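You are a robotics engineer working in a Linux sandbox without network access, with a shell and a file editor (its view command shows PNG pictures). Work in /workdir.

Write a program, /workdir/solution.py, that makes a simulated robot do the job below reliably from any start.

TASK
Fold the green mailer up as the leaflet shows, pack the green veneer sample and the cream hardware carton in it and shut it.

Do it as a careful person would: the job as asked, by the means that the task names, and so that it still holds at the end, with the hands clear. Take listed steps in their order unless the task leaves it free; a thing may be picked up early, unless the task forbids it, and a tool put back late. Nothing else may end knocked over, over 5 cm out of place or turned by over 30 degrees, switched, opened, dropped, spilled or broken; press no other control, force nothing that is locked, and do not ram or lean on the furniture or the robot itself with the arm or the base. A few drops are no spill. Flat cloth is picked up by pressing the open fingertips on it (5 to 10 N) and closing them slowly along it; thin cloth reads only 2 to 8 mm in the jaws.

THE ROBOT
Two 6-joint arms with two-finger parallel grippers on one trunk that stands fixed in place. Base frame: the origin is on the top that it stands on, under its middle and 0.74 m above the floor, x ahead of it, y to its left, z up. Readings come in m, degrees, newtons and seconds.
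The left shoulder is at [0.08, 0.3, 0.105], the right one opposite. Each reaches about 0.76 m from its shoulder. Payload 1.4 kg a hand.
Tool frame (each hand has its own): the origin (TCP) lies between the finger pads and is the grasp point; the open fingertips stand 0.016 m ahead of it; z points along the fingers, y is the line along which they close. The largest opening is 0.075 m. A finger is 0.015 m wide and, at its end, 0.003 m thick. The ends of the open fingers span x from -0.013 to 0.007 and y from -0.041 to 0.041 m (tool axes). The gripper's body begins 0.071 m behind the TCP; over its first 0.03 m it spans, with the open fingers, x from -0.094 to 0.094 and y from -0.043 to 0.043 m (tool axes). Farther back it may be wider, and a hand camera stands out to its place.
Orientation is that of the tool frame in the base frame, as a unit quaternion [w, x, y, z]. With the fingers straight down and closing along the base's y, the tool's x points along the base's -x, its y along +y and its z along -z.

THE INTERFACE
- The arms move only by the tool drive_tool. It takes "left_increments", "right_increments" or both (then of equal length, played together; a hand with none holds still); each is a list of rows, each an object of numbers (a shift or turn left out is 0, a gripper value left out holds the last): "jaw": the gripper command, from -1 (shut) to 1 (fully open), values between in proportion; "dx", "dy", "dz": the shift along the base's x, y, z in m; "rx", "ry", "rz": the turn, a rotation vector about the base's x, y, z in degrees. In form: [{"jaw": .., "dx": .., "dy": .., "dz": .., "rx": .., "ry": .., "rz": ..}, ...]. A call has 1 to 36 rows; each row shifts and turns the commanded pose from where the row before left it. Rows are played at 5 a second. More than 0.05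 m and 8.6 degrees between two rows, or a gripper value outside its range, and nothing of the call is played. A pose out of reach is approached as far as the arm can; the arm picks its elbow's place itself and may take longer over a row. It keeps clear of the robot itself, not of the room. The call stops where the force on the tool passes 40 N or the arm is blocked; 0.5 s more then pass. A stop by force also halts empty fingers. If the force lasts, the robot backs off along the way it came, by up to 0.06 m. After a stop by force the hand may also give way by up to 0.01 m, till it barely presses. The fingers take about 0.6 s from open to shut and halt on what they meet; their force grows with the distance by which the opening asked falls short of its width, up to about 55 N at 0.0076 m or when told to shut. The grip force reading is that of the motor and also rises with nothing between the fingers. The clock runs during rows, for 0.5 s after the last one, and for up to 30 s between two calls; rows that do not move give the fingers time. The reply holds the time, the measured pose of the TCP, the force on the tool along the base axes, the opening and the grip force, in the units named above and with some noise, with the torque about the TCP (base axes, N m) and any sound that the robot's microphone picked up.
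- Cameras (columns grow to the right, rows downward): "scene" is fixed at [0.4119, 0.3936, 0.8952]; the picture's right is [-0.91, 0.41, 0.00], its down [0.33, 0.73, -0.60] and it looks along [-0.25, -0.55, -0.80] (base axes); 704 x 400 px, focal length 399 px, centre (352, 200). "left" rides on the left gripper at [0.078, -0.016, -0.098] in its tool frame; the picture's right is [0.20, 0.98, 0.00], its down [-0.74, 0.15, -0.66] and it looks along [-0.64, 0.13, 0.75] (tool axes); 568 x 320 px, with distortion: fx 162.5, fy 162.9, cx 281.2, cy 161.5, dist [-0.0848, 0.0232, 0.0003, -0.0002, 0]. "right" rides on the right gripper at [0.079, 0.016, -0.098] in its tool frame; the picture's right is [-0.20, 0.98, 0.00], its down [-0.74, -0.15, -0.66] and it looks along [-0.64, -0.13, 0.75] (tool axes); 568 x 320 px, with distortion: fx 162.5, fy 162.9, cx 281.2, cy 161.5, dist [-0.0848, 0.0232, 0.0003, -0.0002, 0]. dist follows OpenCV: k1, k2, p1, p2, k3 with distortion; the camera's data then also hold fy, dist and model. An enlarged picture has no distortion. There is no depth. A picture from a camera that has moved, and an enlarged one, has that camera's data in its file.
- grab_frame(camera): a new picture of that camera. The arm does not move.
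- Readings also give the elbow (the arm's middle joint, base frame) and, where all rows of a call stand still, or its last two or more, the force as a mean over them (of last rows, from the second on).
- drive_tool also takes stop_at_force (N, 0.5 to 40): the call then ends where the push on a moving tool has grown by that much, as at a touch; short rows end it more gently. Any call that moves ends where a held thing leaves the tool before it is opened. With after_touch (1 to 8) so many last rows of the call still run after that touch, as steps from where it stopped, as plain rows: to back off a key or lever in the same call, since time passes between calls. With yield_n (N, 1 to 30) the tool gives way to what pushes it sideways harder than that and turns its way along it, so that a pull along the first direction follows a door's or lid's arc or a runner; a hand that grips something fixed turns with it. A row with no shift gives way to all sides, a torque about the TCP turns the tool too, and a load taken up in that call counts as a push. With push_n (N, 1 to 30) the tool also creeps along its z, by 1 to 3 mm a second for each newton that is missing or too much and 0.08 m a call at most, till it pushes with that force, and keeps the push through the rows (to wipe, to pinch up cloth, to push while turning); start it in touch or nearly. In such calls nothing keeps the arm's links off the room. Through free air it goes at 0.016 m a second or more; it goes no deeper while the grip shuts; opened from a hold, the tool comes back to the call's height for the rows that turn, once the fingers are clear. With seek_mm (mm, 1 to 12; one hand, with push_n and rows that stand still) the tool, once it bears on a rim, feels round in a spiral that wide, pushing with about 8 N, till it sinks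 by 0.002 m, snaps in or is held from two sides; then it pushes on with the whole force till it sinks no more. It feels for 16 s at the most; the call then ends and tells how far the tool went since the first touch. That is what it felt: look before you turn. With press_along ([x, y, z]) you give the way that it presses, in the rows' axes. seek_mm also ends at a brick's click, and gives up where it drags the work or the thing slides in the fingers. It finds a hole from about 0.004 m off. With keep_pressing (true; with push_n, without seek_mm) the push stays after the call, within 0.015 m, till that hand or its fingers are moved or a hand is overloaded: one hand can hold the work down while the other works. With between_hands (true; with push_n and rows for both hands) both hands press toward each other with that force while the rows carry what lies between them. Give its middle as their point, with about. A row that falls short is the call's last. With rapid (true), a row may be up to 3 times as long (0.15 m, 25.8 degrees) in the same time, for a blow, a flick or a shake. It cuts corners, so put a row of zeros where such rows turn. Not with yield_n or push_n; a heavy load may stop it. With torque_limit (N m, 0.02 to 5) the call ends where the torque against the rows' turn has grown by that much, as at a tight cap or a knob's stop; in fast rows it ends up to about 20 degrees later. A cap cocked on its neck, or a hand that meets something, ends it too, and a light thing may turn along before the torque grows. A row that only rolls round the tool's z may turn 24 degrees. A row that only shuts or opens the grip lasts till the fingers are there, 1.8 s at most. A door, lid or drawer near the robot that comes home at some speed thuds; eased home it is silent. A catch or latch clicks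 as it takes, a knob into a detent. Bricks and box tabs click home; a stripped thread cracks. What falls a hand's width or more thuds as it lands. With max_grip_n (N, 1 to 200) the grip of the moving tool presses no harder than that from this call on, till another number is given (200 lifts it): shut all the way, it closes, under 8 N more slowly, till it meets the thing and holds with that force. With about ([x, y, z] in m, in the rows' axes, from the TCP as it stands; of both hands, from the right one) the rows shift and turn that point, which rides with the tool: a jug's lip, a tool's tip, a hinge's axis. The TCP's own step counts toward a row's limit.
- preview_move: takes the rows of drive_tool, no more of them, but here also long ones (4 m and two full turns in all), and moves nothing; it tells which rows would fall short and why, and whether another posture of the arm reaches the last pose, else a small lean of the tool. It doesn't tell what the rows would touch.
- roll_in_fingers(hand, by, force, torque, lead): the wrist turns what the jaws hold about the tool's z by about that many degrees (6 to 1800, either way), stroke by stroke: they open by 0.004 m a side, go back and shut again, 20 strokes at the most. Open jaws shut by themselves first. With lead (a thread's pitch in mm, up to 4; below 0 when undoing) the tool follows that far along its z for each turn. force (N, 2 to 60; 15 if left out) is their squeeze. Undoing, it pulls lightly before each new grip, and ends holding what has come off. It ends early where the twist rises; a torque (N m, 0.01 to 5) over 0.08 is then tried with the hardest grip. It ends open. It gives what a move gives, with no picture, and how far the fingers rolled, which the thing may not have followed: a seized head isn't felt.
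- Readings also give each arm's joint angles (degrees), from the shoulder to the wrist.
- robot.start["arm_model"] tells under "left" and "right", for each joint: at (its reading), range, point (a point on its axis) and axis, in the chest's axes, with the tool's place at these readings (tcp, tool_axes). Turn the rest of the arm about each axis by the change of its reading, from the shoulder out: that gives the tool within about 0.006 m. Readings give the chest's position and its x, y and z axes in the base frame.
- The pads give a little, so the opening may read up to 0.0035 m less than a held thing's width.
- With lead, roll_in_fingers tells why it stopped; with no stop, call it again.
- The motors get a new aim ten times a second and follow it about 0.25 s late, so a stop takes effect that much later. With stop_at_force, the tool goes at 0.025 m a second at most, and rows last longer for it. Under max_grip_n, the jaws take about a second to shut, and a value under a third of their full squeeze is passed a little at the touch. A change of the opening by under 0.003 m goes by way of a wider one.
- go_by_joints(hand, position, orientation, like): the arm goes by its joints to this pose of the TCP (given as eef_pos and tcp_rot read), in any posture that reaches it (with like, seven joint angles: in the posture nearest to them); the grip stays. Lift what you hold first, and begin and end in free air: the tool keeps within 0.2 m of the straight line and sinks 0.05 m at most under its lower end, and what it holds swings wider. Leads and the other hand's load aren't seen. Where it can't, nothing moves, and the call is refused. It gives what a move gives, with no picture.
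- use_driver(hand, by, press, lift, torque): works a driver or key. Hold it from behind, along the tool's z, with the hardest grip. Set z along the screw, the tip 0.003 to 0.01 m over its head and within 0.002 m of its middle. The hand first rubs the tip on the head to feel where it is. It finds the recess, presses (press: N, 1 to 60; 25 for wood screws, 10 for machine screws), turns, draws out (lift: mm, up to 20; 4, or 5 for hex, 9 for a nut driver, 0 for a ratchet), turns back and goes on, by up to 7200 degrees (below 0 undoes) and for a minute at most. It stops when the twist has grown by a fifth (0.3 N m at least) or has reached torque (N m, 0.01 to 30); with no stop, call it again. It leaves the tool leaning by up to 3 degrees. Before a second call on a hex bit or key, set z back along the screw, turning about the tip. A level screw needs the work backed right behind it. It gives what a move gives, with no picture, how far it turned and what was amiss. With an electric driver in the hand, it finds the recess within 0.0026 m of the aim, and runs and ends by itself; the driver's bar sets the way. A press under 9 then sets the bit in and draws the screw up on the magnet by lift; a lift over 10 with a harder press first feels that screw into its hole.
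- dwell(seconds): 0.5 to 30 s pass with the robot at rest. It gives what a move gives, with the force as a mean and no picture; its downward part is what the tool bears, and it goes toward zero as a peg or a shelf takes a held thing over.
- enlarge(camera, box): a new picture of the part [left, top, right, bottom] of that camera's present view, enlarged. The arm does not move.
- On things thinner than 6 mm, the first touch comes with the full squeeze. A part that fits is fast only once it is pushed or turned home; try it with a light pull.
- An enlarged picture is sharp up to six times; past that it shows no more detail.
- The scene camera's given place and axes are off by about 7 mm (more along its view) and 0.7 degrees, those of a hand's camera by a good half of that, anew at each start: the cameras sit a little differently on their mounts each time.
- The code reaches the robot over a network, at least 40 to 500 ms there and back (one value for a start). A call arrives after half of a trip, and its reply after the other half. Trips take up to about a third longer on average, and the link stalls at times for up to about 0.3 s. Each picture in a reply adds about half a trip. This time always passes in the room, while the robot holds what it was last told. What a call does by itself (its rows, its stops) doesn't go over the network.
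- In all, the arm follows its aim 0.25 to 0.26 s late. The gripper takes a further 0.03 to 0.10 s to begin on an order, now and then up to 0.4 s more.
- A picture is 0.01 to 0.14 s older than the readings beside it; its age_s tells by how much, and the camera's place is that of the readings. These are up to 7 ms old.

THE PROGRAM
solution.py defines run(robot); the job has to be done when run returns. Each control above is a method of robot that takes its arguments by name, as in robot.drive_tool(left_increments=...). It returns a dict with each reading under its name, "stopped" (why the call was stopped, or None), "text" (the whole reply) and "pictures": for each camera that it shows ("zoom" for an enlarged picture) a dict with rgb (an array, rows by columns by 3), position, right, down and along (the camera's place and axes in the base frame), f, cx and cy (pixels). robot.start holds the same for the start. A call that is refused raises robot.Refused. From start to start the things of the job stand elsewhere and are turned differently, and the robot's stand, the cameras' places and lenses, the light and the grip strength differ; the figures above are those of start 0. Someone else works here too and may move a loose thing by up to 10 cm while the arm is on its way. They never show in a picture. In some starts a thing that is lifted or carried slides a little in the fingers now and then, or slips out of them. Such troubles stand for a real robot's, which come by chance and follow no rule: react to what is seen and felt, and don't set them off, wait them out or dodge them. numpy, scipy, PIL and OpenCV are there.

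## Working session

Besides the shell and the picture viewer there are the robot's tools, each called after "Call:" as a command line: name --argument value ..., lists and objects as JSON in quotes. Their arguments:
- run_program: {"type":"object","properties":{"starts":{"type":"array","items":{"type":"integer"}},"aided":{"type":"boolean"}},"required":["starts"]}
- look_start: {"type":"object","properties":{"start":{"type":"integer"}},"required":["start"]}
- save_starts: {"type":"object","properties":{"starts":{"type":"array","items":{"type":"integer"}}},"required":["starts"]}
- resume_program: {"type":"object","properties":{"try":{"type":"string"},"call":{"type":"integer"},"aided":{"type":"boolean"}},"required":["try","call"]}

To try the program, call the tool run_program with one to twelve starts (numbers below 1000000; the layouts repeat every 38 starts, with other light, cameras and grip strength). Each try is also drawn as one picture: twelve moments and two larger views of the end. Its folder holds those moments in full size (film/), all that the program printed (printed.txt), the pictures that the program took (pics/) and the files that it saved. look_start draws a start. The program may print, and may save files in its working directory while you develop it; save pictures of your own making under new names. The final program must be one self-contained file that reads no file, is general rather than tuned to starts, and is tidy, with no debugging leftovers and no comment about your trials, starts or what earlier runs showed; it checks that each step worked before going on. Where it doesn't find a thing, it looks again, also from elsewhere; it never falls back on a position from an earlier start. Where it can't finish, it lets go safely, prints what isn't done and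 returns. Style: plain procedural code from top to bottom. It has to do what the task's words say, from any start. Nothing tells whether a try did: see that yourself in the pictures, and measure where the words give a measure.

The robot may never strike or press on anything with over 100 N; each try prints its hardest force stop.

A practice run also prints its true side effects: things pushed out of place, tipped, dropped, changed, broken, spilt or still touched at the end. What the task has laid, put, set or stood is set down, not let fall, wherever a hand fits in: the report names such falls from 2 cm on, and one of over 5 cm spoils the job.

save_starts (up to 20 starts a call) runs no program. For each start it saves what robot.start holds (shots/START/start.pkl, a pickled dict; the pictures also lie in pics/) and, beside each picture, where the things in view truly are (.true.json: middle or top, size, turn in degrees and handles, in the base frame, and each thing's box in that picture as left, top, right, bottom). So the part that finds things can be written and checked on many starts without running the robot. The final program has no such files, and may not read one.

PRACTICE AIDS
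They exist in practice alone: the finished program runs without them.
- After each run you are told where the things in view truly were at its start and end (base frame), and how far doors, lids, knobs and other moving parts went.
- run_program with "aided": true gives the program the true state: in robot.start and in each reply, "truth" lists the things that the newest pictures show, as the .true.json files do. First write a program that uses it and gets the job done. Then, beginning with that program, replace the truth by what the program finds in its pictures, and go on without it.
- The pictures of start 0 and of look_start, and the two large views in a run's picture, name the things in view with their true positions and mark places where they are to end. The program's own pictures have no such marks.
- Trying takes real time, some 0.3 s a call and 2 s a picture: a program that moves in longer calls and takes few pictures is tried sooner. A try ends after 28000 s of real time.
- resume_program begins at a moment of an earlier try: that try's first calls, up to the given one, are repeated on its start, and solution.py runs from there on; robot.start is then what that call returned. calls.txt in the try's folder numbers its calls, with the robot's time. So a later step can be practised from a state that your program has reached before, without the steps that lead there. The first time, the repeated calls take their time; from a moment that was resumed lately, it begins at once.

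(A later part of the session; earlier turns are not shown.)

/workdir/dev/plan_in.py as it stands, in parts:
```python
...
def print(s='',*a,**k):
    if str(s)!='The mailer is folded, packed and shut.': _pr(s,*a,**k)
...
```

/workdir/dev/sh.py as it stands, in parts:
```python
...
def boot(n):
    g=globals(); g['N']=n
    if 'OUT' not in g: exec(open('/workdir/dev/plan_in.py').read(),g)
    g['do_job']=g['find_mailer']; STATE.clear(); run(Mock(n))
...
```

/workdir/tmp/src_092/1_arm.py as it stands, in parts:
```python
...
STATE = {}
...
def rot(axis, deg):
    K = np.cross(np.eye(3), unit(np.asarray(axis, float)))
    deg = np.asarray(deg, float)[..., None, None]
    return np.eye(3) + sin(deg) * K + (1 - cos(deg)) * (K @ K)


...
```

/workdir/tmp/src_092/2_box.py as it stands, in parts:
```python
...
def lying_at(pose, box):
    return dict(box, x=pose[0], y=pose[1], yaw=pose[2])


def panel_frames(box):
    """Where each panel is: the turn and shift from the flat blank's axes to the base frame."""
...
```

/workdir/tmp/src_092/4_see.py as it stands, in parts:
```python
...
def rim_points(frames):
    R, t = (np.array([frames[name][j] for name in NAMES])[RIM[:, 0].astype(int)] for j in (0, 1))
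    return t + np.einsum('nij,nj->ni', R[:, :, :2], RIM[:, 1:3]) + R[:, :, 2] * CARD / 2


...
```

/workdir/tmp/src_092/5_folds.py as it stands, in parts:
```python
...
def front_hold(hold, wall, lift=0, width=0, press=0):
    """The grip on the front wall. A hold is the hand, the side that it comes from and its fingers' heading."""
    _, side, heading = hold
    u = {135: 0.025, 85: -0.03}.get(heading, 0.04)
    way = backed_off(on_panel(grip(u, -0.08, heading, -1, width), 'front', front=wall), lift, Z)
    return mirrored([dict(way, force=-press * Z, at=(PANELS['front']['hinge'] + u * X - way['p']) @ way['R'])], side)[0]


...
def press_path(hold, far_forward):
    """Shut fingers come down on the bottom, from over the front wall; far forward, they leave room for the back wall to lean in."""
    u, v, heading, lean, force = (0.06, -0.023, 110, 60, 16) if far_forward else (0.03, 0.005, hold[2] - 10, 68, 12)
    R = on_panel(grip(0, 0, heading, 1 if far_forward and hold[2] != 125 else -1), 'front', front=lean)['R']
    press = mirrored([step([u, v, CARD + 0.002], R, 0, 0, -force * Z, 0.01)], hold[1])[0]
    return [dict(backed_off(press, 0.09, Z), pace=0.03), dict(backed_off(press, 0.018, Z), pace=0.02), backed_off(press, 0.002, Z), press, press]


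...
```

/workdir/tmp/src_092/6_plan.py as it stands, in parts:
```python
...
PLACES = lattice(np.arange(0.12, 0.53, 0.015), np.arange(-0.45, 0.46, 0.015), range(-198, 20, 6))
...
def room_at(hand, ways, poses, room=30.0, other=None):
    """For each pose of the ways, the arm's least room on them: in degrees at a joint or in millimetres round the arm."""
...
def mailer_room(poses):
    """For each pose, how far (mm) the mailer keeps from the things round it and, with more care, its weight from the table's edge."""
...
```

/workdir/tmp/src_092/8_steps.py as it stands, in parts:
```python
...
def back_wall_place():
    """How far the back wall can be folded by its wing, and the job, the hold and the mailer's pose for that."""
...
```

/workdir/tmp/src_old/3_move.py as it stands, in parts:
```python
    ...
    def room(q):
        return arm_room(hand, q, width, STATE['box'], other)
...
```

```bash
cd /workdir && cat src/8_steps.py src/9_run.py
```

```text
# ---------------------------------------------------------------- holding and sliding the mailer

def held(wall, **options):
    """The holding hand's waypoint, for the pose at which it has the mailer."""
    return at_pose([front_hold(STATE['hold'], wall, **options)], STATE['held at'])[0]


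def hold_wall(wall, **options):
    move(STATE['hold'][0], [held(wall, **options)], rest=1)
    STATE['box']['front'] = wall


def release(kept_upright=False):
    """Let go of the front wall; it springs back unless something keeps it upright."""
    if STATE['hold']:
        wall = 84 if kept_upright else easy_wall() if STATE['folded'] else min(68, STATE['box']['front'])
        hold = STATE['hold']
        STATE.update(hold=None, grips={})
        STATE['box']['front'] = wall if wall > 80 else min(60, wall)
        away, astride, shut = at_pose(hold_path(hold, wall)[:3], STATE['held at'])
        move(hold[0], [shut, astride, astride, away])


def take_hold(hold):
    if hold != STATE['hold']:
        if STATE['hold']:
            release()
            rest(OTHER[hold[0]])
            look('front', hand=hold[0])
        if STATE['box']['front'] < 42:
            raise_front_wall('front')
            look('front', hand=STATE['worker'])
        rest(OTHER[hold[0]])
        path, lower = hold_path(hold, easy_wall()), hold_path(hold, 57)
        if STATE['box']['front'] < 54 and room_at(hold[0], lower[:3], box_pose()[None])[0] > 1:
            path = lower + path[-1:]
        visit(hold[0], on_box(path), rest=1, max_grip_n=200)
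        if not 0.001 < opening(hold[0]) < 0.005:
            raise Trouble('the front wall is not in the jaws')
        STATE.update({'hold': hold, 'held at': box_pose(), 'grips': {hold[0]: 0.0008}})
        STATE['box']['front'] = easy_wall()


def lift_free():
    """Lift the mailer off what it has caught on, and set it down again."""
    hand, wall = STATE['hold'][0], STATE['box']['front']
    move(hand, [held(52, lift=0.11) if STATE['box']['back'] < 20 else held(wall, lift=0.03)], rest=3)
    hold_wall(wall)


def bring(goal, last_hold=None, leeway=1):
    """Slide the mailer to the goal by its front wall, changing the hold where an arm runs out of room."""
    for strokes in range(10):
        if lies_at(goal, min(1, leeway + 0.1 * strokes)):
            return
        stroke = next_stroke(goal, last_hold)
        if not stroke:
            drag_toward(goal)
            continue
        (hold, count, poses), wall = stroke, easy_wall()
        take_hold(hold)
        rest(OTHER[hold[0]])
        offset = STATE['held at'] - box_pose()
        move(hold[0], [held(wall)] + [at_pose([front_hold(hold, wall)], pose + offset)[0] for pose in poses[1:count]], rest=1)
        STATE.update({'held at': poses[count - 1] + offset, 'box': dict(lying_at(poses[count - 1], STATE['box']), front=wall)})
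        if lag(hold[0]) > 0.012:
            lift_free()
        look()
    raise Trouble('the mailer does not come to where it is needed')


def arrange(jobs, helps, **angles):
    """Lay the mailer where one of the jobs can be done, and give that job and the hold for it."""
    job, hold, goal, room = reachable_place(jobs, helps, **angles)
    bring(goal, hold, 0.3 if 0 < room < 8 else 1)
    return (*job, hold)


def in_order(job_for, favoured):
    """The two sides in the order for a job: a favoured one first, unless the other leaves the arms far more room."""
    rooms = dict.fromkeys('+-', 0)
    for tag in rooms:
        with suppress(Trouble):
            rooms[tag] = reachable_place(*job_for(tag))[3] * (2.5 if tag in favoured else 1)
    return sorted(rooms, key=rooms.get, reverse=True)


def side_of(name):
    return 1 if name[-1] == '+' else -1


def expect(side, **angles):
    """Note the angles that the panels on that side should now have."""
    STATE['box'].update({name.replace('_', ' ') + ('+' if side > 0 else '-'): angle for name, angle in angles.items()})


def jobs_for(ways, sides=(1, -1)):
    """The ways for the + side as jobs on the given sides, each for the hand that faces that side while the lid is away."""
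    return [(hand, -SIDE[hand], mirrored(ways, -SIDE[hand])) for hand in SIDE if -SIDE[hand] in sides]


def clear_of_mailer(hand, way):
    balls = tool_balls(hand, way['p'], way['R'], way['width'])
    return (card_distance(panel_frames(STATE['box']), balls[:, :3], NAMES[1:]) - balls[:, 3]).min() > -0.006


def drag(spots, start, goal):
    """Press a finger on one of the spots of a thing and slide that from the start to the goal."""
    release()
    poses = np.linspace(start, goal, 6)
    for spot, lean in product(spots, (20, 36)):
        options = [(hand, step(spot, leaning(*angles), 0, force=-5 * Z, pace=0.02))
                   for angles in lattice(*[(0, lean, -lean)] * 2, range(0, 360, 30)) for hand in SIDE]
        rooms = [room_at(hand, [press, backed_off(press, 0.04)], poses, 15 * press['R'][2, 2] ** 4).min()
                 * clear_of_mailer(hand, at_pose([press], start)[0]) for hand, press in options]
        if max(rooms) > 1:
            break
    else:
        raise Trouble('no hand can slide it')
    hand, press = options[np.argmax(rooms)]
    first, last = at_pose([press], start) + at_pose([press], goal)
    pull = press['force'] + 4.5 * unit(last['p'] - first['p'])
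    rest(OTHER[hand])
    STATE['worker'] = hand
    visit(hand, [backed_off(first, 0.04), backed_off(first, 0.008), dict(first, pace=0.004), dict(first, force=pull), dict(last, force=pull),
                 last, backed_off(last, 0), backed_off(last, 0.04)])


def drag_toward(goal):
    """Slide the mailer a part of the way to the goal with a finger on its bottom."""
    shift = (goal - box_pose()) * [1, 1, 0]
    if np.linalg.norm(shift) < 0.02:
        raise Trouble('there is no way to turn the mailer')
    nearer = box_pose() + shift * min(1, 0.08 / np.linalg.norm(shift))
    drag([[0, -0.01, CARD + sum(ITEMS[name][2] for name in STATE['packed'])]], box_pose(), nearer)
    STATE['box'] = lying_at(nearer, STATE['box'])
    look(hand=STATE['worker'])


# ---------------------------------------------------------------- the folds

def raise_front_wall(name):
    """Pinch the front wall up or bend it on; where no hand has room for that, drag the blank. A grip that fails gives way to another."""
    wall = STATE['box'][name]
    path = pinch_path(wall, 0.03) if wall < 35 else overfold_path(wall, 0.03)
    options = list(product(SIDE, (1, -1)))
    shifts = lattice(*[np.arange(-12, 13) * 0.02] * 2, [0])
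    poses, shifted = box_pose() + shifts, shifts.any(1)
    clear = np.minimum(np.where(shifted, mailer_room(poses), 10), hold_room(poses).max(1) - 3)
    if wall > 5:
        clear[~shifted] = 10
    rooms = np.array([room_at(hand, mirrored(path, side), poses, np.minimum(clear, 10)) for hand, side in options])
    failures = np.array([[sum(tried == option and wall < angle + 5 for tried, angle in STATE['pinches'])] for option in options])
    merits = rooms - (4 if wall < 5 else 9) * shifted - 10 * np.linalg.norm(shifts, axis=1) - 3 * failures
    k, i = np.unravel_index(np.where(rooms > 0, merits, -999).argmax(), rooms.shape)
    hand, side = options[k]
    if rooms[k, i] <= 0:
        raise Trouble('no hand reaches the front wall')
    if shifted[i]:
        drag([[0, 0.045, CARD]], box_pose(), poses[i])
        return STATE['box'].update(zip(POSE, poses[i]))
    if hand != STATE['worker']:
        STATE['worker'] = hand
        rest(OTHER[hand])
        look(hand=hand)
    STATE['pinches'].append((options[k], wall))
    ways = on_box(mirrored(path, side))
    if wall < 35:
        visit(hand, ways, max_grip_n=22)
    else:
        visit(hand, ways[:5], max_grip_n=22)
        move(hand, ways[5:], max_grip_n=200)
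    STATE['box'][name] = wall + 20 if wall < 35 else 65


def lay_between_arms(_):
    """Slide the blank to where its back wall can be raised."""
    hold, goal = back_wall_place()[2:]
    bring(goal, hold)
    release()


def raise_back_wall(name):
    """One hand lifts the blank so that the other can take a wing; then it presses the bottom down while the other folds."""
    top, (hand, side, ways), hold, goal = back_wall_place()
    bring(goal, hold)
    take_hold(hold)
    beside, astride, shut, low = on_box(ways[:4])
    travel(hand, beside)
    for lift in (0.12, 0.145, 0.095, 0.17):
        move(hold[0], [held(52, lift=lift)], rest=3)
        move(hand, [astride, shut], rest=2, max_grip_n=200)
        if opening(hand) > 0.001:
            break
        move(hand, [astride, beside])
    else:
        return hold_wall(68)
    move_hands({hand: [low], hold[0]: [held(68)]})
    STATE['box'].update({'front': 68, name: 18})
    expect(side, wing=15)
    STATE['bent wings'].add('+' if side > 0 else '-')
    release()
    press = on_box(press_path(hold, top > 100))
    visit(hold[0], press)
    move(hand, on_box(ways[4:]))
    move(hold[0], press[2::-1])
    STATE['box'][name] = 0.8 * top - 41
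    STATE['worker'] = hand


def overfold_back_wall(name):
    hand, _, ways, hold = arrange(jobs_for(back_push_path(STATE['box'][name])), lambda hold, side: press_path(hold, True), back=114)
    release()
    press = on_box(press_path(hold, True))
    travel(hand, on_box(ways)[0])
    visit(hold[0], press)
    move(hand, on_box(ways[1:]))
    move(hold[0], press[2::-1])
    STATE['box'][name] = 52


def back_wall_place():
    """How far the back wall can be folded by its wing, and the job, the hold and the mailer's pose for that."""
    choices = []
    for top, heading in ((116, 197), (97, 197), (86, 190), (84, 180)):
        with suppress(Trouble):
            choices.append((top, *best_place(jobs_for(wing_catch(heading) + back_path(top, heading)),
                                             lambda hold, side: [front_hold(hold, 52, 0.13)] + press_path(hold, top > 100))))
            if choices[-1][4] > 6:
                break
    if not choices:
        raise Trouble('there is no place where the back wall can be raised')
    return max(choices, key=lambda choice: choice[4])[:4]


def fold_ear(name):
    jobs = [job for path in ear_paths(name.split()[0]) for job in jobs_for(path, [side_of(name)])]
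    hand, _, ways, hold = arrange(jobs, lambda hold, side: [front_hold(hold, 90, press=12)])
    take_hold(hold)
    hold_wall(90, press=12)
    visit(hand, on_box(ways))
    STATE['box'][name] = 60


def flap_job(name):
    return jobs_for(flap_path(), [side_of(name)]), lambda hold, side: [front_hold(hold, 70, 0.075), front_hold(hold, 54, press=8)]


def raise_flap(name):
    """One hand lifts the blank so that the other gets under the side flap."""
    hand, _, ways, hold = arrange(*flap_job(name))
    take_hold(hold)
    ways = on_box(ways)
    visit(hand, ways[:2])
    hold_wall(70, lift=0.075)
    move(hand, ways[2:3])
    move_hands({hand: ways[3:4] * 3, hold[0]: [held(60, lift=0.025), held(54), held(54, press=8)]})
    move(hand, ways[4:])
    STATE['box'].update(front=55, back=STATE['box']['back'] - 4)
    expect(side_of(name), outer=58, front_ear=80, back_ear=72)


def first_wall_job(name):
    """The job of rolling this wall first, and the other hand's ways for it."""
    def helps(hold, side):
        holds = [front_hold(hold, 68, press=8), front_hold(hold, 84.5, press=10), hold_path(hold, 84)[0]]
        return holds + mirrored(ear_path_up(STATE['box']['back'], 87) + both_ears_path(), -side)
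    return jobs_for(roll_path(True) + latch_path() + seat_path(), [side_of(name)]), helps


def stays_rolled(name):
    """Whether the side wall is seen to hold, although its tabs were not heard; it is pressed home later."""
    return min(STATE['box'][panel] for panel in (name, 'top' + name[-1], 'back')) > 72


def roll_first_wall(name):
    """While the rolling hand keeps the front wall upright, the other rights the back wall by an ear and then grips both ears."""
    if stays_rolled(name):
        return STATE['folded'].append(name)
    hand, side, _, hold = arrange(*first_wall_job(name))
    if STATE['box']['back'] < 48:
        nudge_back_wall(hold[0], -side)
        hand, side, _, hold = arrange(*first_wall_job(name))
    ways, other = mirrored(roll_path(True), side), hold[0]
    take_hold(hold)
    hold_wall(68, press=8)
    visit(hand, on_box(ways[:6]), max_grip_n=200)
    hold_wall(84.5, press=10)
    move(hand, on_box(ways[6:8]))
    if lag(hand) > 0.015:
        raise Trouble('the side flap does not bend')
    release(kept_upright=True)
    expect(side, outer=90, top=35, inner=15, front_ear=90, back_ear=95)
    expect(-side, outer=54, front_ear=82)
    look(hand=other)
    ear, ears = (on_box(mirrored(path, -side)) for path in (ear_path_up(STATE['box']['back'], 87), both_ears_path()))
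    visit(other, ear[:5], rest=1, max_grip_n=200)
    if opening(other) < 0.001:
        raise Trouble('the back ear is not in the jaws')
    move(other, ear[5:7], rest=1)
    if lag(other) > 0.014:
        raise Trouble('the back wall does not come upright')
    STATE['box'].update(front=84, back=84)
    expect(-side, outer=45, back_ear=82)
    move(hand, on_box(ways[8:12]), max_grip_n=200)
    move(other, ear[7:] + ears[:5])
    lock_wall(name, hand, on_box(ways[12:]))
    move(other, ears[5:])


def nudge_back_wall(hand, side):
    """Lift the back wall a little by its ear, so that it comes to rest higher."""
    release()
    rest(OTHER[hand])
    look(hand=hand)
    ways = on_box(mirrored(ear_path_up(STATE['box']['back'], 70), side))
    visit(hand, ways + [backed_off(ways[-1], 0.06)], max_grip_n=200)
    look('front', 'back', hand=hand)


def straighten_wing(name):
    hand, _, ways, hold = arrange(jobs_for(wing_back_path(), [side_of(name)]), lambda hold, side: [front_hold(hold, 84, press=10)])
    take_hold(hold)
    hold_wall(83, press=10)
    visit(hand, on_box(ways))
    STATE['box'][name] = 0


def roll_second_wall(name):
    if stays_rolled(name):
        return STATE['folded'].append(name)
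    path = roll_path(False)
    hand, side, _, hold = arrange(jobs_for(path + latch_path() + seat_path(), [side_of(name)]), lambda hold, side: [front_hold(hold, 88, press=10)])
    take_hold(hold)
    hold_wall(82, press=10)
    ways = on_box(mirrored(path, side))
    visit(hand, ways[:5], max_grip_n=200)
    hold_wall(88, press=10)
    lock_wall(name, hand, ways[5:])


def seat_wall(name):
    hand, side, ways, hold = arrange(jobs_for(seat_path(), [side_of(name)]), lambda hold, side: [front_hold(hold, 88, press=10)])
    take_hold(hold)
    hold_wall(88, press=10)
    visit(hand, on_box(ways), max_grip_n=200)
    expect(side, top=91, inner=89)


def lock_wall(name, hand, ways):
    """Roll the inner wall down along the ways and rub it home under a slackening grip, till its tabs click into their slots."""
    side, STATE['clicks'] = side_of(name), 0
    expect(side, outer=90, top=82, inner=98, front_ear=90, back_ear=90)
    move(hand, ways, max_grip_n=200)
    if not 0.006 < opening(hand) < 0.014:
        raise Trouble('the side wall has not rolled over')
    lean, rub, loose, higher, *away = on_box(mirrored(latch_path(), side))
    for again in range(3):
        if not STATE['clicks']:
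            move(hand, [loose, higher, dict(higher, width=0)] * bool(again) + [lean] * 4, max_grip_n=6)
            move(hand, [rub] * 5, max_grip_n=3)
    move(hand, [loose] * 2 + away, max_grip_n=200)
    if not STATE['clicks']:
        visit(hand, on_box(mirrored(seat_path(), side)), max_grip_n=200)
    if not STATE['clicks']:
        raise Trouble('the tabs have not clicked home')
    STATE['folded'].append(name)


def fold_wing(name):
    hand, _, ways, hold = arrange(jobs_for(wing_path(), [side_of(name)]), lambda hold, side: [front_hold(hold, 88, press=10)])
    take_hold(hold)
    hold_wall(88, press=10)
    visit(hand, on_box(ways[:-2]), max_grip_n=200)
    nipped = 0.004 < opening(hand) < 0.01
    move(hand, on_box(ways[-2:]))
    STATE['box'][name] = 91 if nipped else 60
    STATE['folded'] += [name] * nipped


def lay_lid(name):
    """Lay the lid over, at a place where it can be shut too."""
    if STATE['box'][name] < 15:
        paths = lid_path(0) + crease_path() + tuck_path(52, 66) + shut_path()
        STATE['worker'] = arrange(jobs_for(paths), lambda hold, side: mirrored(backing_path(), -side), lid=88)[0]
        release()
        look(hand=STATE['worker'])
    hand = STATE['worker']
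    rest(OTHER[hand])
    visit(hand, on_box(mirrored(lid_path(STATE['box'][name]), -SIDE[hand])))
    STATE['box'][name] = 48


def shut_lid(name):
    """One hand creases the tuck flap and tucks it in, while the other backs the mailer."""
    hand, lid, tuck = STATE['worker'], STATE['box'][name], STATE['box']['tuck']
    other, side = OTHER[hand], -SIDE[hand]
    if tuck < 45:
        start = [on_tuck(angle, 0, 44, 1.2 * (angle > lid + 10)) for angle in np.linspace(lid - 14, 86, 5)]
        path = crease_path() + tuck_path(52, 66) + shut_path()
    else:
        path = tuck_path(lid, tuck) + shut_path()
        start = path[:1]
    path = [way for way in path for _ in range(3)]
    backing = on_box(mirrored(backing_path() + [backer(way['force'][1]) for way in path], -side))
    rest(other)
    visit(hand, on_box(mirrored(start + start[-1:], side)))
    visit(other, backing[:2])
    move_hands({hand: on_box(mirrored(path, side)), other: backing[2:]})
    move(other, backing[:1])
    STATE['box'].update(lid=90, tuck=90)


# ---------------------------------------------------------------- the job

def free_hands():
    """Let go of everything and draw both hands back; the hand that holds the mailer first lays it down."""
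    stand_still()
    holder = STATE['hold'] and opening(STATE['hold'][0]) > 0.0008 and STATE['hold'][0]
    for hand in sorted(SIDE, key=lambda hand: hand == holder):
        try:
            if hand == holder:
                STATE['way'][hand]['width'] = 0
                release()
            elif arm_room(hand, joints(hand), opening(hand), STATE['box']) < 0.02:
                let_go(hand)
        except Trouble:
            with suppress(Trouble):
                let_go(hand)
    STATE['hold'] = None
    for hand in SIDE:
        settle(hand)


def attempt(action, *arguments, **options):
    """Do something; where it goes wrong, free the hands. Tells whether it ran through."""
    try:
        action(*arguments, **options)
        return True
    except (Trouble, STATE['robot'].Refused) as trouble:
        print('%s: %s.' % (action.__name__.replace('_', ' ').capitalize(), trouble))
        free_hands()
        return False


def try_step(action, name, *unsure):
    """Try the action and look at its outcome; after a mishap, find the mailer anew. Tells whether the action ran through."""
    done = attempt(action, name)
    if not (done and attempt(look, *unsure, hand=STATE['worker'])):
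        hand = nearer_hand(box_pose())
        if not attempt(look, *unsure, 'front', 'back', hand=hand):
            rest(hand)
            look(*unsure, 'front', 'back', hand=OTHER[hand])
    return done


def fold(action, name, least=None, tries=5):
    """Repeat the action till the named panel is seen to stand at the least angle or more, or else till it is felt to be folded."""
    while STATE['box'][name] < least if least else name not in STATE['folded']:
        if not tries:
            raise Trouble('the %s panel is not folded' % name)
        tries -= 1
        try_step(action, name, name, *['tuck'] * (name == 'lid'))


def pack(name):
    """Put the item in till it is seen to lie in the mailer."""
    for _ in range(7):
        STATE['carried'] = None
        try_step(put_in, name)
        for hand in (STATE['worker'], OTHER[STATE['worker']], STATE['worker']) * (STATE['carried'] == name):
            attempt(see_packed, name, hand)
            if name in STATE['packed']:
                return
            attempt(rest, hand)
    raise Trouble('the %s is not packed' % name)


def do_job():
    find_mailer()
    for name in ITEMS:
        attempt(locate, name)
    items, STATE['items'] = STATE['items'], {}
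    track, STATE['items'] = np.linspace(box_pose(), back_wall_place()[3], 9), items
    for name in ITEMS:
        any(attempt(put_aside, name, track) for _ in range(4))
    fold(raise_front_wall, 'front', 56, 18)
    any(try_step(lay_between_arms, 'front', 'front') for _ in range(3))
    STATE['places'].append(box_pose())
    for hand in SIDE:
        rest(OTHER[hand])
        attempt(calibrate, hand, 4)
    fold(raise_back_wall, 'back', 20)
    fold(overfold_back_wall, 'back', 51)
    first, second = '+-' if STATE['worker'] == 'right' else '-+'
    for name in ('front ear' + first, 'back ear' + first, 'front ear' + second, 'back ear' + second):
        fold(fold_ear, name, 45)
    for tag in in_order(flap_job, second):
        fold(raise_flap, 'outer' + tag, 40)
    first, second = in_order(first_wall_job, STATE['bent wings'])
    fold(roll_first_wall, 'outer' + first)
    if second in STATE['bent wings']:
        any(try_step(straighten_wing, 'wing' + second) for _ in range(3))
    fold(roll_second_wall, 'outer' + second)
    for tag in (second, first):
        try_step(seat_wall, 'outer' + tag)
    for name in ITEMS:
        pack(name)
    for tag in (first, second):
        fold(fold_wing, 'wing' + tag)
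    fold(lay_lid, 'lid', 38)
    fold(shut_lid, 'lid', 80)
    for hand in SIDE:
        rest(hand)


def run(robot):
    STATE.update(robot=robot, reading=robot.start, error=dict.fromkeys(SIDE, ERROR_GUESS), command={}, way={}, mount={}, rest={},
                 items={}, load={}, sightings=[], pinches=[], folded=[], packed=[], clicks=0, hold=None, worker=None, chance=np.random.default_rng(0))
    STATE.update({'last seen': {}, 'bent wings': set()})
    try:
        stand_still()
        do_job()
        print('The mailer is folded, packed and shut.')
    except (Trouble, robot.Refused) as trouble:
        undone = ['folded up'] * (len(STATE['folded']) < 2) + ['packed'] * (len(STATE['packed']) < 2) + ['shut']
        print('Stopped because %s: the mailer is not %s.' % (trouble, ' or '.join(undone)))
        with suppress(Trouble, robot.Refused):
            free_hands()
            for hand in SIDE:
                rest(hand)
```

```bash
cd /workdir && cat dev/plan_in.py | head -70; cat > tmp/m1.py <<'E'
import sys,resource
exec(open('/workdir/dev/sh.py').read())
n=int(sys.argv[1]); boot(n)
_bo=best_of
def best_of(places,*a):
    t=time.time(); r=_bo(places,*a); print(n,len(places),'%.1fs'%(time.time()-t),r and round(r[3],1),resource.getrusage(0).ru_maxrss//1000,'MB',flush=True); return r
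STATE['items']={}
back_wall_place()
E
(timeout 200 python3 tmp/m1.py 15 & timeout 200 python3 tmp/m1.py 14; wait)
```

```text
import json,pickle,traceback,os
OUT=[]; L=[0]; V=int(os.environ.get('V',1))
def truth():
    return {t['name']:t for c in ('left','right','scene') for t in json.load(open(f'/workdir/shots/{N}/pics/000_{c}.true.json'))['things']}
def find_mailer():
    T=truth(); m=T['green mailer']; t=T.get('leaflet')
    STATE['camera']={k:view_of(k,p) for k,p in STATE['robot'].start['pictures'].items()}
    STATE.update(box=lying_at([*m['centre'][:2],m['yaw']],FLAT),places=[],leaflet=np.r_[t['centre'][:2]-0.0965*rot(Z,t['yaw'])[:2,1],t['yaw']] if t else pickle.load(open('/workdir/tmp/leaf.pkl','rb'))[N])
    STATE['table']=pickle.load(open('/workdir/tmp/table.pkl','rb'))[N]
    for h in SIDE: choose_rest(h)
    for h in SIDE: rest(h)
    if V>1: OUT.append(str([list(STATE["rest"][h][:3]) for h in SIDE]).replace("np.int64",""))
    for h in SIDE: calibrate(h,1); rest(h)
def calibrate(hand,n):
    q=mailer_views(hand); go_to_best(hand,q,np.zeros(len(q)))
def look(*u,hand=None):
    hand=OTHER[STATE['hold'][0]] if STATE['hold'] else hand or nearer_hand(box_pose()); L[0]+=1
    q=mailer_views(hand)
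    try: go_to_best(hand,q,-abs(q-STATE['command'][hand]).max(1,initial=0))
    except Trouble: OUT.append('NOVIEW%d'%len(q))
def opening(h): return max(STATE['reading'][h+'_width'],0.05 if any(f.name=='move_item' for f in traceback.extract_stack(limit=9)) else 0.009 if any(f.name in('lock_wall','fold_wing') for f in traceback.extract_stack(limit=2)) else 0.002)
_bp=best_place
def best_place(j,h,*a,**k):
    r=_bp(j,h,*a,**k); f=[f.name for f in traceback.extract_stack() if f.name not in('arrange','best_place','reachable_place')][-1].split('_')[-2:]
    f=f[0] if f[-1]=='wall' else f[-1]
    if V>1 or r[3]<8: OUT.append('%s:%s%.0f(%.0f,%.0f,%.0f)%d'%(f[:4],r[0][0][0],r[3],*wrapped(r[2])*[100,100,1],r[1][2]*(-1 if r[1][1]==r[0][1] else 1)))
    return r
def fold(action,name,least=None,tries=4):
    for _ in range(tries):
        action(name); look(hand=STATE['worker'])
        if not least and name not in STATE['folded']: STATE['folded'].append(name)
        if STATE['box'][name]>=(least or 0): return
    raise Trouble('loop '+name)
def see_packed(n,h): STATE["packed"].append(n)
def attempt(f,*a,**k): f(*a,**k); return True
_dj=do_job
def do_job():
    try: _dj()
    except Trouble as e: pickle.dump({k:v for k,v in STATE.items() if k!='robot'},open('/workdir/tmp/fail%d.pkl'%N,'wb')); raise RuntimeError(str(e)).with_traceback(e.__traceback__)
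_drag=drag
def drag(s,a,g): OUT.append('drag%d(%.0f,%.0f)'%(1000*s[0][2],*100*(g-a)[:2])); _drag(s,a,g)
def locate(name,hand=None):
    t=truth()[{'v':'green ','h':'cream '}[name[0]]+name]; p=STATE['items'].setdefault(name,STATE['last seen'].get(name,np.r_[t['centre'][:2],t['yaw']])); hand=hand or nearer_hand(p); release(); q=viewpoints(hand,p*[1,1,0],.33,55); go_to_best(hand,q,-abs(q-STATE['command'][hand]).max(1,initial=0))
_mi=move_item
_pr=print
def print(s='',*a,**k):
    if str(s)!='The mailer is folded, packed and shut.': _pr(s,*a,**k)
def lag(h): return 0
def mailer_moved(h): return False
def lock_wall(name,hand,ways): move(hand,ways); move(hand,on_box(mirrored(latch_path(),side_of(name)))); expect(side_of(name), outer=90, top=82, inner=98, front_ear=90, back_ear=90); visit(hand, on_box(mirrored(seat_path(), side_of(name))))
def move_item(n,h,s,w,spot=None):
    if V>1: OUT.append('%s:%s(%.0f,%.0f)>(%.0f,%.0f)l%d'%(n[0],h[0],*100*STATE['items'][n][:2],*100*w[0]['p'][:2],-np.degrees(np.arcsin(s['R'][2,0]))))
    _mi(n,h,s,w,spot)
14 241 0.1s None 113 MB
15 530 0.1s None 128 MB
14 12640 0.8s None 149 MB
15 12640 0.6s None 150 MB
15 63196 2.8s None 370 MB
14 63196 4.3s None 370 MB
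15 29880 11.1s None 865 MB
15 530 0.1s None 865 MB
15 12640 0.7s None 865 MB
15 63196 3.0s 2.9 865 MB
15 1600 0.6s 2.9 865 MB
15 530 0.2s 0.3 865 MB
15 12640 0.8s 12.6 865 MB
14 56600 20.2s None 823 MB
14 241 0.0s None 823 MB
14 12640 0.9s None 823 MB
14 63196 4.6s None 823 MB
14 76920 29.6s 0.4 1102 MB
14 241 0.0s None 1102 MB
14 12640 1.2s 8.2 1102 MB
14 63196 5.3s 8.2 1102 MB
```

```bash
cd /workdir && ./lt 92 201 | cut -c1-1500; ./lt 92 206 | cut -c1-800; ./lt 92 209 | cut -c1-800; cat src/3_move.py
```

```text
201: ! 19 stopped in row 9 (left hand): the force on the tool pas E#55 THE VENEER SAMPLE IS NOT TO BE FOUND drag16(-10,12) E#83 NO HAND CAN SLIDE IT drag16(-14,14) E#117 NO HAND CAN SLIDE IT drag16(14,16) E#133 NO HAND CAN SLIDE IT E#167 THE VENEER SAMPLE IS NOT TO BE FOUND drag17(-10,-16) E#174 THE LEFT ARM FINDS NO FREE WAY drag17(-8,-14) E#183 THE LEFT ARM FINDS NO FREE WAY drag17(-4,6) E#192 THE LEFT ARM FINDS NO FREE WAY drag17(-8,-12) E#201 THE LEFT ARM FINDS NO FREE WAY #207rafrwa drag3(2,-8) E#208 THE LEFT ARM FINDS NO FREE WAY #217rafrwa drag3(2,-8) E#218 THE LEFT ARM FINDS NO FREE WAY #227rafrwa drag3(2,-8) E#228 THE LEFT ARM FINDS NO FREE WAY END#229 t569 real888 F
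206: drag17(-6,0) #55rafrwa #66rafrwa drag3(2,12) #71rafrwa #77rafrwa drag3(2,12) #82rafrwa drag3(2,12) #87rafrwa drag3(2,10) #94rafrwa drag3(2,10) #99rafrwa drag3(2,10) #106rafrwa drag3(2,10) #111rafrwa #117rafrwa drag3(4,12) #122rafrwa #128rafrwa drag3(4,10) #133rafrwa drag3(4,12) #138rafrwa drag3(4,12) #143rafrwa drag3(4,10) #148rafrwa drag3(4,12) #153rafrwa drag3(4,12) E#160 THE FRONT PANEL IS NOT FOLDED END#166 t434 real643 F
209: drag16(4,0) #57rafrwa drag3(2,-4) #63rafrwa drag3(2,-2) #68rafrwa #77rafrwa #83rafrwa E#91 A MOVE WAS CUT SHORT #100rafrwa drag3(4,0) #105rafrwa #166rabawa #182ovbawa #209foeaf+ #229foeab+ #246foeaf- #264foeab- #270raflo- #284raflo+
# ---------------------------------------------------------------- moving

def tool_axes(along, camera_side):
    """The tool's axes from the way its fingers point and the side that its camera is on."""
    z = unit(np.asarray(along, float))
    x = unit(camera_side - z * (z @ camera_side))
    return np.column_stack([x, np.cross(z, x), z])


def leaning(to_u, to_v, camera):
    """The axes of a tool that points down, its camera at that heading, with its body leant over."""
    return turn_of([-to_v, to_u, 0]) @ tool_axes(-Z, rot(Z, camera)[:, 0])


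def step(point, R, width, finger=0, force=(0, 0, 0), pace=0.03):
    """A waypoint with the fingertips' middle, or the tip of finger 1 or -1, at the point, pressing with the force."""
    at = TIP + finger * width / 2 * Y
    return dict(p=np.asarray(point, float) - R @ at, R=R, width=width, at=at, force=np.asarray(force, float), pace=pace)


def backed_off(way, distance, direction=None):
    """The waypoint drawn back along the fingers, or moved in the given direction, without its force."""
    direction = -way['R'][:, 2] if direction is None else direction
    return dict(way, p=way['p'] + distance * direction, force=np.zeros(3))


def placed(ways, R, t):
    return [dict(way, p=t + R @ way['p'], R=R @ way['R'], force=R @ way['force']) for way in ways]


def box_pose():
    return np.array([STATE['box'][key] for key in POSE])


def at_pose(ways, pose):
    return placed(ways, rot(Z, pose[2]), np.array([*pose[:2], 0]))


def on_box(ways):
    return at_pose(ways, box_pose())


def mirrored(ways, side):
    """The waypoints for the mailer's + side, turned into those for the given side."""
    M = np.array([side, 1, 1.])
    return [dict(way, p=way['p'] * M, R=M[:, None] * way['R'] * [1, side, 1], at=way['at'] * [1, side, 1],
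                 force=way['force'] * M) for way in ways]


def between(a, b, share):
    way = {key: a[key] + (b[key] - a[key]) * share for key in ('p', 'width', 'at', 'force', 'pace')}
    return dict(way, R=turn_of(turn_between(a['R'], b['R']) * share) @ a['R'])


def pressing(hand, q, at, force):
    """The joint commands that make the force: the soft joints are aimed past their places, though not too far."""
    p, R, places, axes = true_forward(hand, q)
    torques = joint_torques(places, axes, p + (R @ at[..., None])[..., 0], force)
    past = (MOTOR_GIVE + LINK_GIVE) * torques
    depth = (np.radians(past) * torques).sum(-1, keepdims=True) / np.maximum(np.linalg.norm(force, axis=-1, keepdims=True), 0.1)
    return q + past * 0.105 / np.maximum(depth, 0.105)


def postures(hand, ways):
    p, R, at, force = (np.array([way[key] for way in ways]) for key in ('p', 'R', 'at', 'force'))
    return pressing(hand, true_inverse(hand, p, R), at, force)


def way_at(hand, q, width=OPEN):
    p, R = true_forward(hand, q)[:2]
    return step(p + R @ TIP, R, width)


def lag(hand):
    """How far the fingertips have stayed behind their waypoint."""
    p, R = true_forward(hand, joints(hand))[:2]
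    return np.linalg.norm(p - STATE['way'][hand]['p'] + (R - STATE['way'][hand]['R']) @ TIP)


def take_pose(hand):
    """Take the pose where the hand stands as the one last commanded."""
    STATE['command'][hand] = joints(hand)
    STATE['way'][hand] = way_at(hand, joints(hand), opening(hand))


def settle(hand):
    """Command the hand's pose outright, so that the next shifts start from a known pose."""
    p, R = forward(hand, STATE['command'][hand])[:2]
    x, y, z, w = Rotation.from_matrix(R).as_quat()
    with suppress(STATE['robot'].Refused):
        STATE['reading'] = STATE['robot'].go_by_joints(hand=hand, position=p.tolist(), orientation=[w, x, y, z],
                                                       like=np.insert(STATE['command'][hand], 2, 0).tolist())


def stand_still():
    STATE['grips'] = {}
    for hand in SIDE:
        take_pose(hand)
        settle(hand)


def only_lags(reply):
    """Whether the call was stopped only because an arm that touches nothing trailed its command."""
    return 'blocked' in (reply['stopped'] or '') and 'something' not in reply['text']


def take_up_again():
    """After a stop, bring both hands back to what they were last commanded."""
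    wanted = dict(STATE['command'])
    for hand in SIDE:
        STATE['command'][hand] = joints(hand)
        settle(hand)
    tracks = in_short_rows({hand: (np.linspace(STATE['command'][hand], wanted[hand], 4)[1:], [0] * 3) for hand in SIDE})
    rows = {hand + '_increments': rows_for(hand, q) for hand, (q, _) in tracks.items()}
    STATE.update(reading=STATE['robot'].drive_tool(**rows), command=wanted)
    if only_lags(STATE['reading']):
        for hand in SIDE:
            settle(hand)
    elif STATE['reading']['stopped']:
        stand_still()
        raise Trouble('a move was cut short')


def rows_for(hand, q, widths=None):
    """The rows that lead through the postures; without widths, the jaws stay as they are."""
    p, R = forward(hand, np.vstack([STATE['command'][hand], q]))[:2]
    numbers = np.c_[np.diff(p, axis=0), turn_between(R[:-1], R[1:])]
    if widths is not None:
        numbers = np.c_[numbers, np.clip(np.array(widths) / OPEN * 2 - 1, -1, 1)]
    return [dict(zip(('dx', 'dy', 'dz', 'rx', 'ry', 'rz', 'jaw'), row)) for row in numbers.tolist()]


def in_short_rows(tracks):
    """The tracks, with more postures put in where a step is too long for one row."""
    whole = {hand: np.c_[np.vstack([STATE['command'][hand], q]), np.r_[widths[0], widths]] for hand, (q, widths) in tracks.items()}
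    parts = 1
    for hand, track in whole.items():
        p, R = forward(hand, track[:, :6])[:2]
        size = np.maximum(np.linalg.norm(np.diff(p, axis=0), axis=1) / 0.049, np.linalg.norm(turn_between(R[:-1], R[1:]), axis=1) / 8.4)
        parts = np.maximum(parts, np.where(size < 1, 1, size + 1.2).astype(int))
    fine = {hand: np.vstack([np.linspace(a, b, n + 1)[1:] for a, b, n in zip(track, track[1:], parts)]) for hand, track in whole.items()}
    return {hand: (track[:, :6], track[:, 6]) for hand, track in fine.items()}


def play(tracks, **options):
    """Send each hand's postures and openings, one a row. The move goes on if card gives way in the jaws or a free arm only lags."""
    for hand, (q, widths) in tracks.items():
        if joint_room(q[-1]) < 0 or joint_room(q).min() < min(0, joint_room(STATE['command'][hand])) - 0.5:
            raise Trouble('the %s arm cannot reach a pose' % hand)
    tracks = in_short_rows(tracks)
    done, count = 0, len(tracks[hand][0])
    while done < count:
        rows = {hand + '_increments': rows_for(hand, q[done:done + 36], widths[done:done + 36]) for hand, (q, widths) in tracks.items()}
        reply = STATE['reading'] = STATE['robot'].drive_tool(**rows, **options)
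        STATE['clicks'] += reply['text'].count('click')
        unloaded = only_lags(reply) and max(np.linalg.norm(reply[hand + '_contact_force']) for hand in tracks) < 20
        gave_way = re.search(r'row (\d+).*(held thing left%s)' % ('|blocked' * bool(unloaded)), reply['stopped'] or '')
        slipped = any(opening(hand) < least for hand, least in STATE['grips'].items())
        if slipped or reply['stopped'] and not gave_way or 'out of reach' in reply['text']:
            stand_still()
            raise Trouble('the load has slipped out of the jaws' if slipped else 'a move was cut short')
        done = min(count, done + (int(gave_way[1]) if gave_way else 36))
        for hand, (q, widths) in tracks.items():
            STATE['command'][hand] = q[done - 1]
        if gave_way:
            take_up_again()


def move_hands(paths, rest=0, **options):
    """Take the hands through their waypoints together, on straight lines."""
    fine = {hand: [STATE['way'][hand]] for hand in paths}
    for goals in zip(*paths.values()):
        legs = [(hand, fine[hand][-1], goal) for hand, goal in zip(paths, goals)]
        count = max(max(np.linalg.norm(b['p'] - a['p']), np.linalg.norm(turn_between(a['R'], b['R'])) / 250,
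                        abs(b['width'] - a['width'])) / b['pace'] + np.linalg.norm(b['force'] - a['force']) / 5
                    for _, a, b in legs)
        for hand, a, b in legs:
            fine[hand] += [between(a, b, share) for share in np.linspace(0, 1, int(count + 0.99) + 1)[1:-1]] + [b]
    fine = {hand: ways[1:] + ways[-1:] * rest for hand, ways in fine.items()}
    play({hand: (postures(hand, ways), [way['width'] for way in ways]) for hand, ways in fine.items()}, **options)
    for hand, ways in fine.items():
        STATE['way'][hand] = ways[-1]


def move(hand, ways, rest=0, **options):
    move_hands({hand: ways}, rest, **options)


def route(hand, goal, width, gap=0.02):
    """Postures that lead through free air to the goal, or None."""
    start, other = STATE['command'][hand], arm_balls(OTHER[hand], joints(OTHER[hand]), OPEN)

    def gaps(q):
        return arm_gaps(hand, q, opening(hand) if hand in STATE['load'] else width, STATE['box'], other)
    first, last = np.minimum(gaps(np.array([start, goal])) - 0.002, gap)

    def free(q):
        away = [abs(q - end).max(-1, keepdims=True) * 0.0006 for end in (start, goal)]
        return (gaps(q) > np.minimum(gap, np.minimum(first + away[0], last + away[1]))).all((0, -1))
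    if free(np.linspace(start, goal, 50)):
        return [start, goal]
    rng = np.random.default_rng(0)
    for spread in (10, 15, 20, 25, 30, 40, 50):
        ends = np.linspace(start, goal, 9)[rng.integers(0, 4, (150, 2)) + [0, 5]]
        bends = np.clip(ends + spread * (rng.normal(size=(150, 1, 6)) + 0.5 * rng.normal(size=ends.shape)),
                        JOINT_LOW + 4, JOINT_HIGH - 4)
        tries = np.concatenate([0 * bends[:, :1] + start, bends, 0 * bends[:, :1] + goal], 1)
        for count in (2, 7):
            tries = tries[free(np.linspace(tries[:, :-1], tries[:, 1:], count)).all(1)]
        for corners in tries[np.argsort(abs(np.diff(tries, axis=1)).max(2).sum(1))]:
            if free(np.linspace(corners[:-1], corners[1:], 40)).all():
                return list(corners)
    return None


def travel(hand, way):
    """Go through free air to the waypoint."""
    goal = postures(hand, [way])[0]
    corners = route(hand, goal, way['width']) or route(hand, goal, way['width'], 0.007)
    if corners is None:
        raise Trouble('the %s arm finds no free way' % hand)
    q = np.vstack([np.linspace(a, b, 100) for a, b in zip(corners, corners[1:])])
    p, R = forward(hand, q)[:2]
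    effort = np.max([np.linalg.norm(np.diff(p, axis=0), axis=1) / 0.04, abs(np.diff(q, axis=0)).max(1) / 9,
                     np.linalg.norm(turn_between(R[:-1], R[1:]), axis=1) / 8], 0)
    effort = np.r_[0, np.cumsum(effort)]
    marks = np.linspace(0, effort[-1], int(effort[-1]) + 2)[1:]
    q = np.column_stack([np.interp(marks, effort, column) for column in q.T])
    play({hand: (q, np.where(marks < marks[-1] / 3, min(way['width'], STATE['way'][hand]['width']), way['width']))})
    STATE['way'][hand] = way
    if lag(hand) > 0.012:
        settle(hand)


def visit(hand, ways, **options):
    travel(hand, ways[0])
    move(hand, ways[1:], **options)


def let_go(hand):
    """Open the fingers a little and draw them back."""
    take_pose(hand)
    way = dict(STATE['way'][hand], width=min(OPEN, opening(hand) + 0.02))
    for distance, along in product((0.07, 0.04, 0.02, 0), (2, 0)):
        away = backed_off(way, distance, unit(Z - along * way['R'][:, 2]))
        here, there = postures(hand, [way, away])
        if joint_room(there) > 0 and body_gap(hand, there) >= min(0.015, body_gap(hand, here)):
            return move(hand, [way, way, away])
```

```bash
cd /workdir && ./ed <<'E'
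sub('6','''    room, turns = np.zeros(len(poses)) + room, rot(Z, poses[:, 2])
''','''    room, turns = np.zeros(len(poses)) + room, rot(Z, poses[:, 2])
    if len(poses) > BATCH:
        return np.concatenate([room_at(hand, ways, poses[i:i + BATCH], room[i:i + BATCH], other) for i in range(0, len(poses), BATCH)])
''','''    rim = rim_points(panel_frames(lying_at(0 * Z, STATE['box'])))[::6]
''','''    if poses.size > BATCH and len(poses) > 1:
        return np.concatenate([mailer_room(half) for half in np.array_split(poses, 2)])
    rim = rim_points(panel_frames(lying_at(0 * Z, STATE['box'])))[::6]
''','''range(-198, 20, 6))
''','''range(-198, 20, 6))
BATCH = 6000
''','''def best_place(jobs, helps, places=PLACES, **angles):
    """Like best_of, first among the places nearby, then ever farther, and at last between the places."""''',
'''def best_place(jobs, helps, places=PLACES, thorough=True, **angles):
    """Like best_of, first among the places nearby, then ever farther, and at last between the places."""''',
'''> 0 for hand, _, ways in jobs], 0)]
''','''> 0 for hand, _, ways in jobs], 0) & thorough]
''')
sub('8','''[front_hold(hold, 52, 0.13)] + press_path(hold, top > 100))))''','''[front_hold(hold, 52, 0.13)] + press_path(hold, top > 100),
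                                             thorough=False)))''')
E
sed -i 's/^back_wall_place()/back_wall_place()\nif len(sys.argv)>2:\n    with suppress(Trouble): best_place(jobs_for(wing_catch(197) + back_path(97,197)),lambda hold, side: [front_hold(hold, 52, 0.13)] + press_path(hold, False))/' tmp/m1.py
(timeout 200 python3 tmp/m1.py 15 | tail -2 & timeout 200 python3 tmp/m1.py 14 1 | tail -3; wait); ./lt 92 206 40-100 | cut -c1-3000
```

```text
15 530 0.2s 0.3 159 MB
15 12640 1.1s 12.6 159 MB
14 12640 1.2s None 166 MB
14 63196 4.9s None 166 MB
14 76920 25.8s 0.4 197 MB
loc#43 h [-1 17 103] e [-1 -0 -1]; plan r13(23,3,-126) -1 125; drag17(-6,0); .46 dr772 l[-1 -2 -2]F[0 1 -1]w0; loc#48 h [-6 16 102] e [-2 1 -0]; .50 mo140 l[0 1 3]F[0 1 3]w48; .51 mo145 l[1 -2 -2]F[0 0 -2]w48; .52 ri121 l[1 -1 -3]F[-1 0 -2]w48; .54 mo150 l[-1 1 3]F[-1 1 2]w48; .55 mo160 l[0 -1 -2]F[0 0 -1]w62; moved#55 h l; >#55 raise_front_wall; l#60 r 0.87 M22,-15,102 e-3,1,0; .63 ra816 r[0 2 0]F[-1 2 0]w74 F=5; l#66 r 0.91 M21,-15,102 e0,-2,0; >#66 raise_front_wall; drag3(2,12); .68 dr772 r[-1 1 -1]F[-1 1 -1]w0; l#71 r 0.81 M21,-16,102 e4,-2,0; >#71 raise_front_wall; .74 ra816 r[0 2 0]F[0 1 0]w75; l#77 r 0.83 M20,-16,102 e0,0,0; >#77 raise_front_wall; drag3(2,12); .79 dr772 r[1 1 -2]F[0 -1 0]w0; l#82 r 0.87 M20,-16,102 e0,1,1; >#82 raise_front_wall; drag3(2,12); .84 dr772 r[0 2 -1]F[1 1 0]w0; l#87 r 0.86 M21,-14,103 e-1,0,0; >#87 raise_front_wall; drag3(2,10); .89 dr772 r[0 1 -1]F[0 -1 0]w0; l#94 r 0.73 M21,-14,103 e2,-3,1; >#94 raise_front_wall; drag3(2,10); .96 dr772 r[2 0 -1]F[0 0 -1]w0; l#99 r 0.77 M21,-14,104 e2,-2,0; >#99 raise_front_wall; drag3(2,10)
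```

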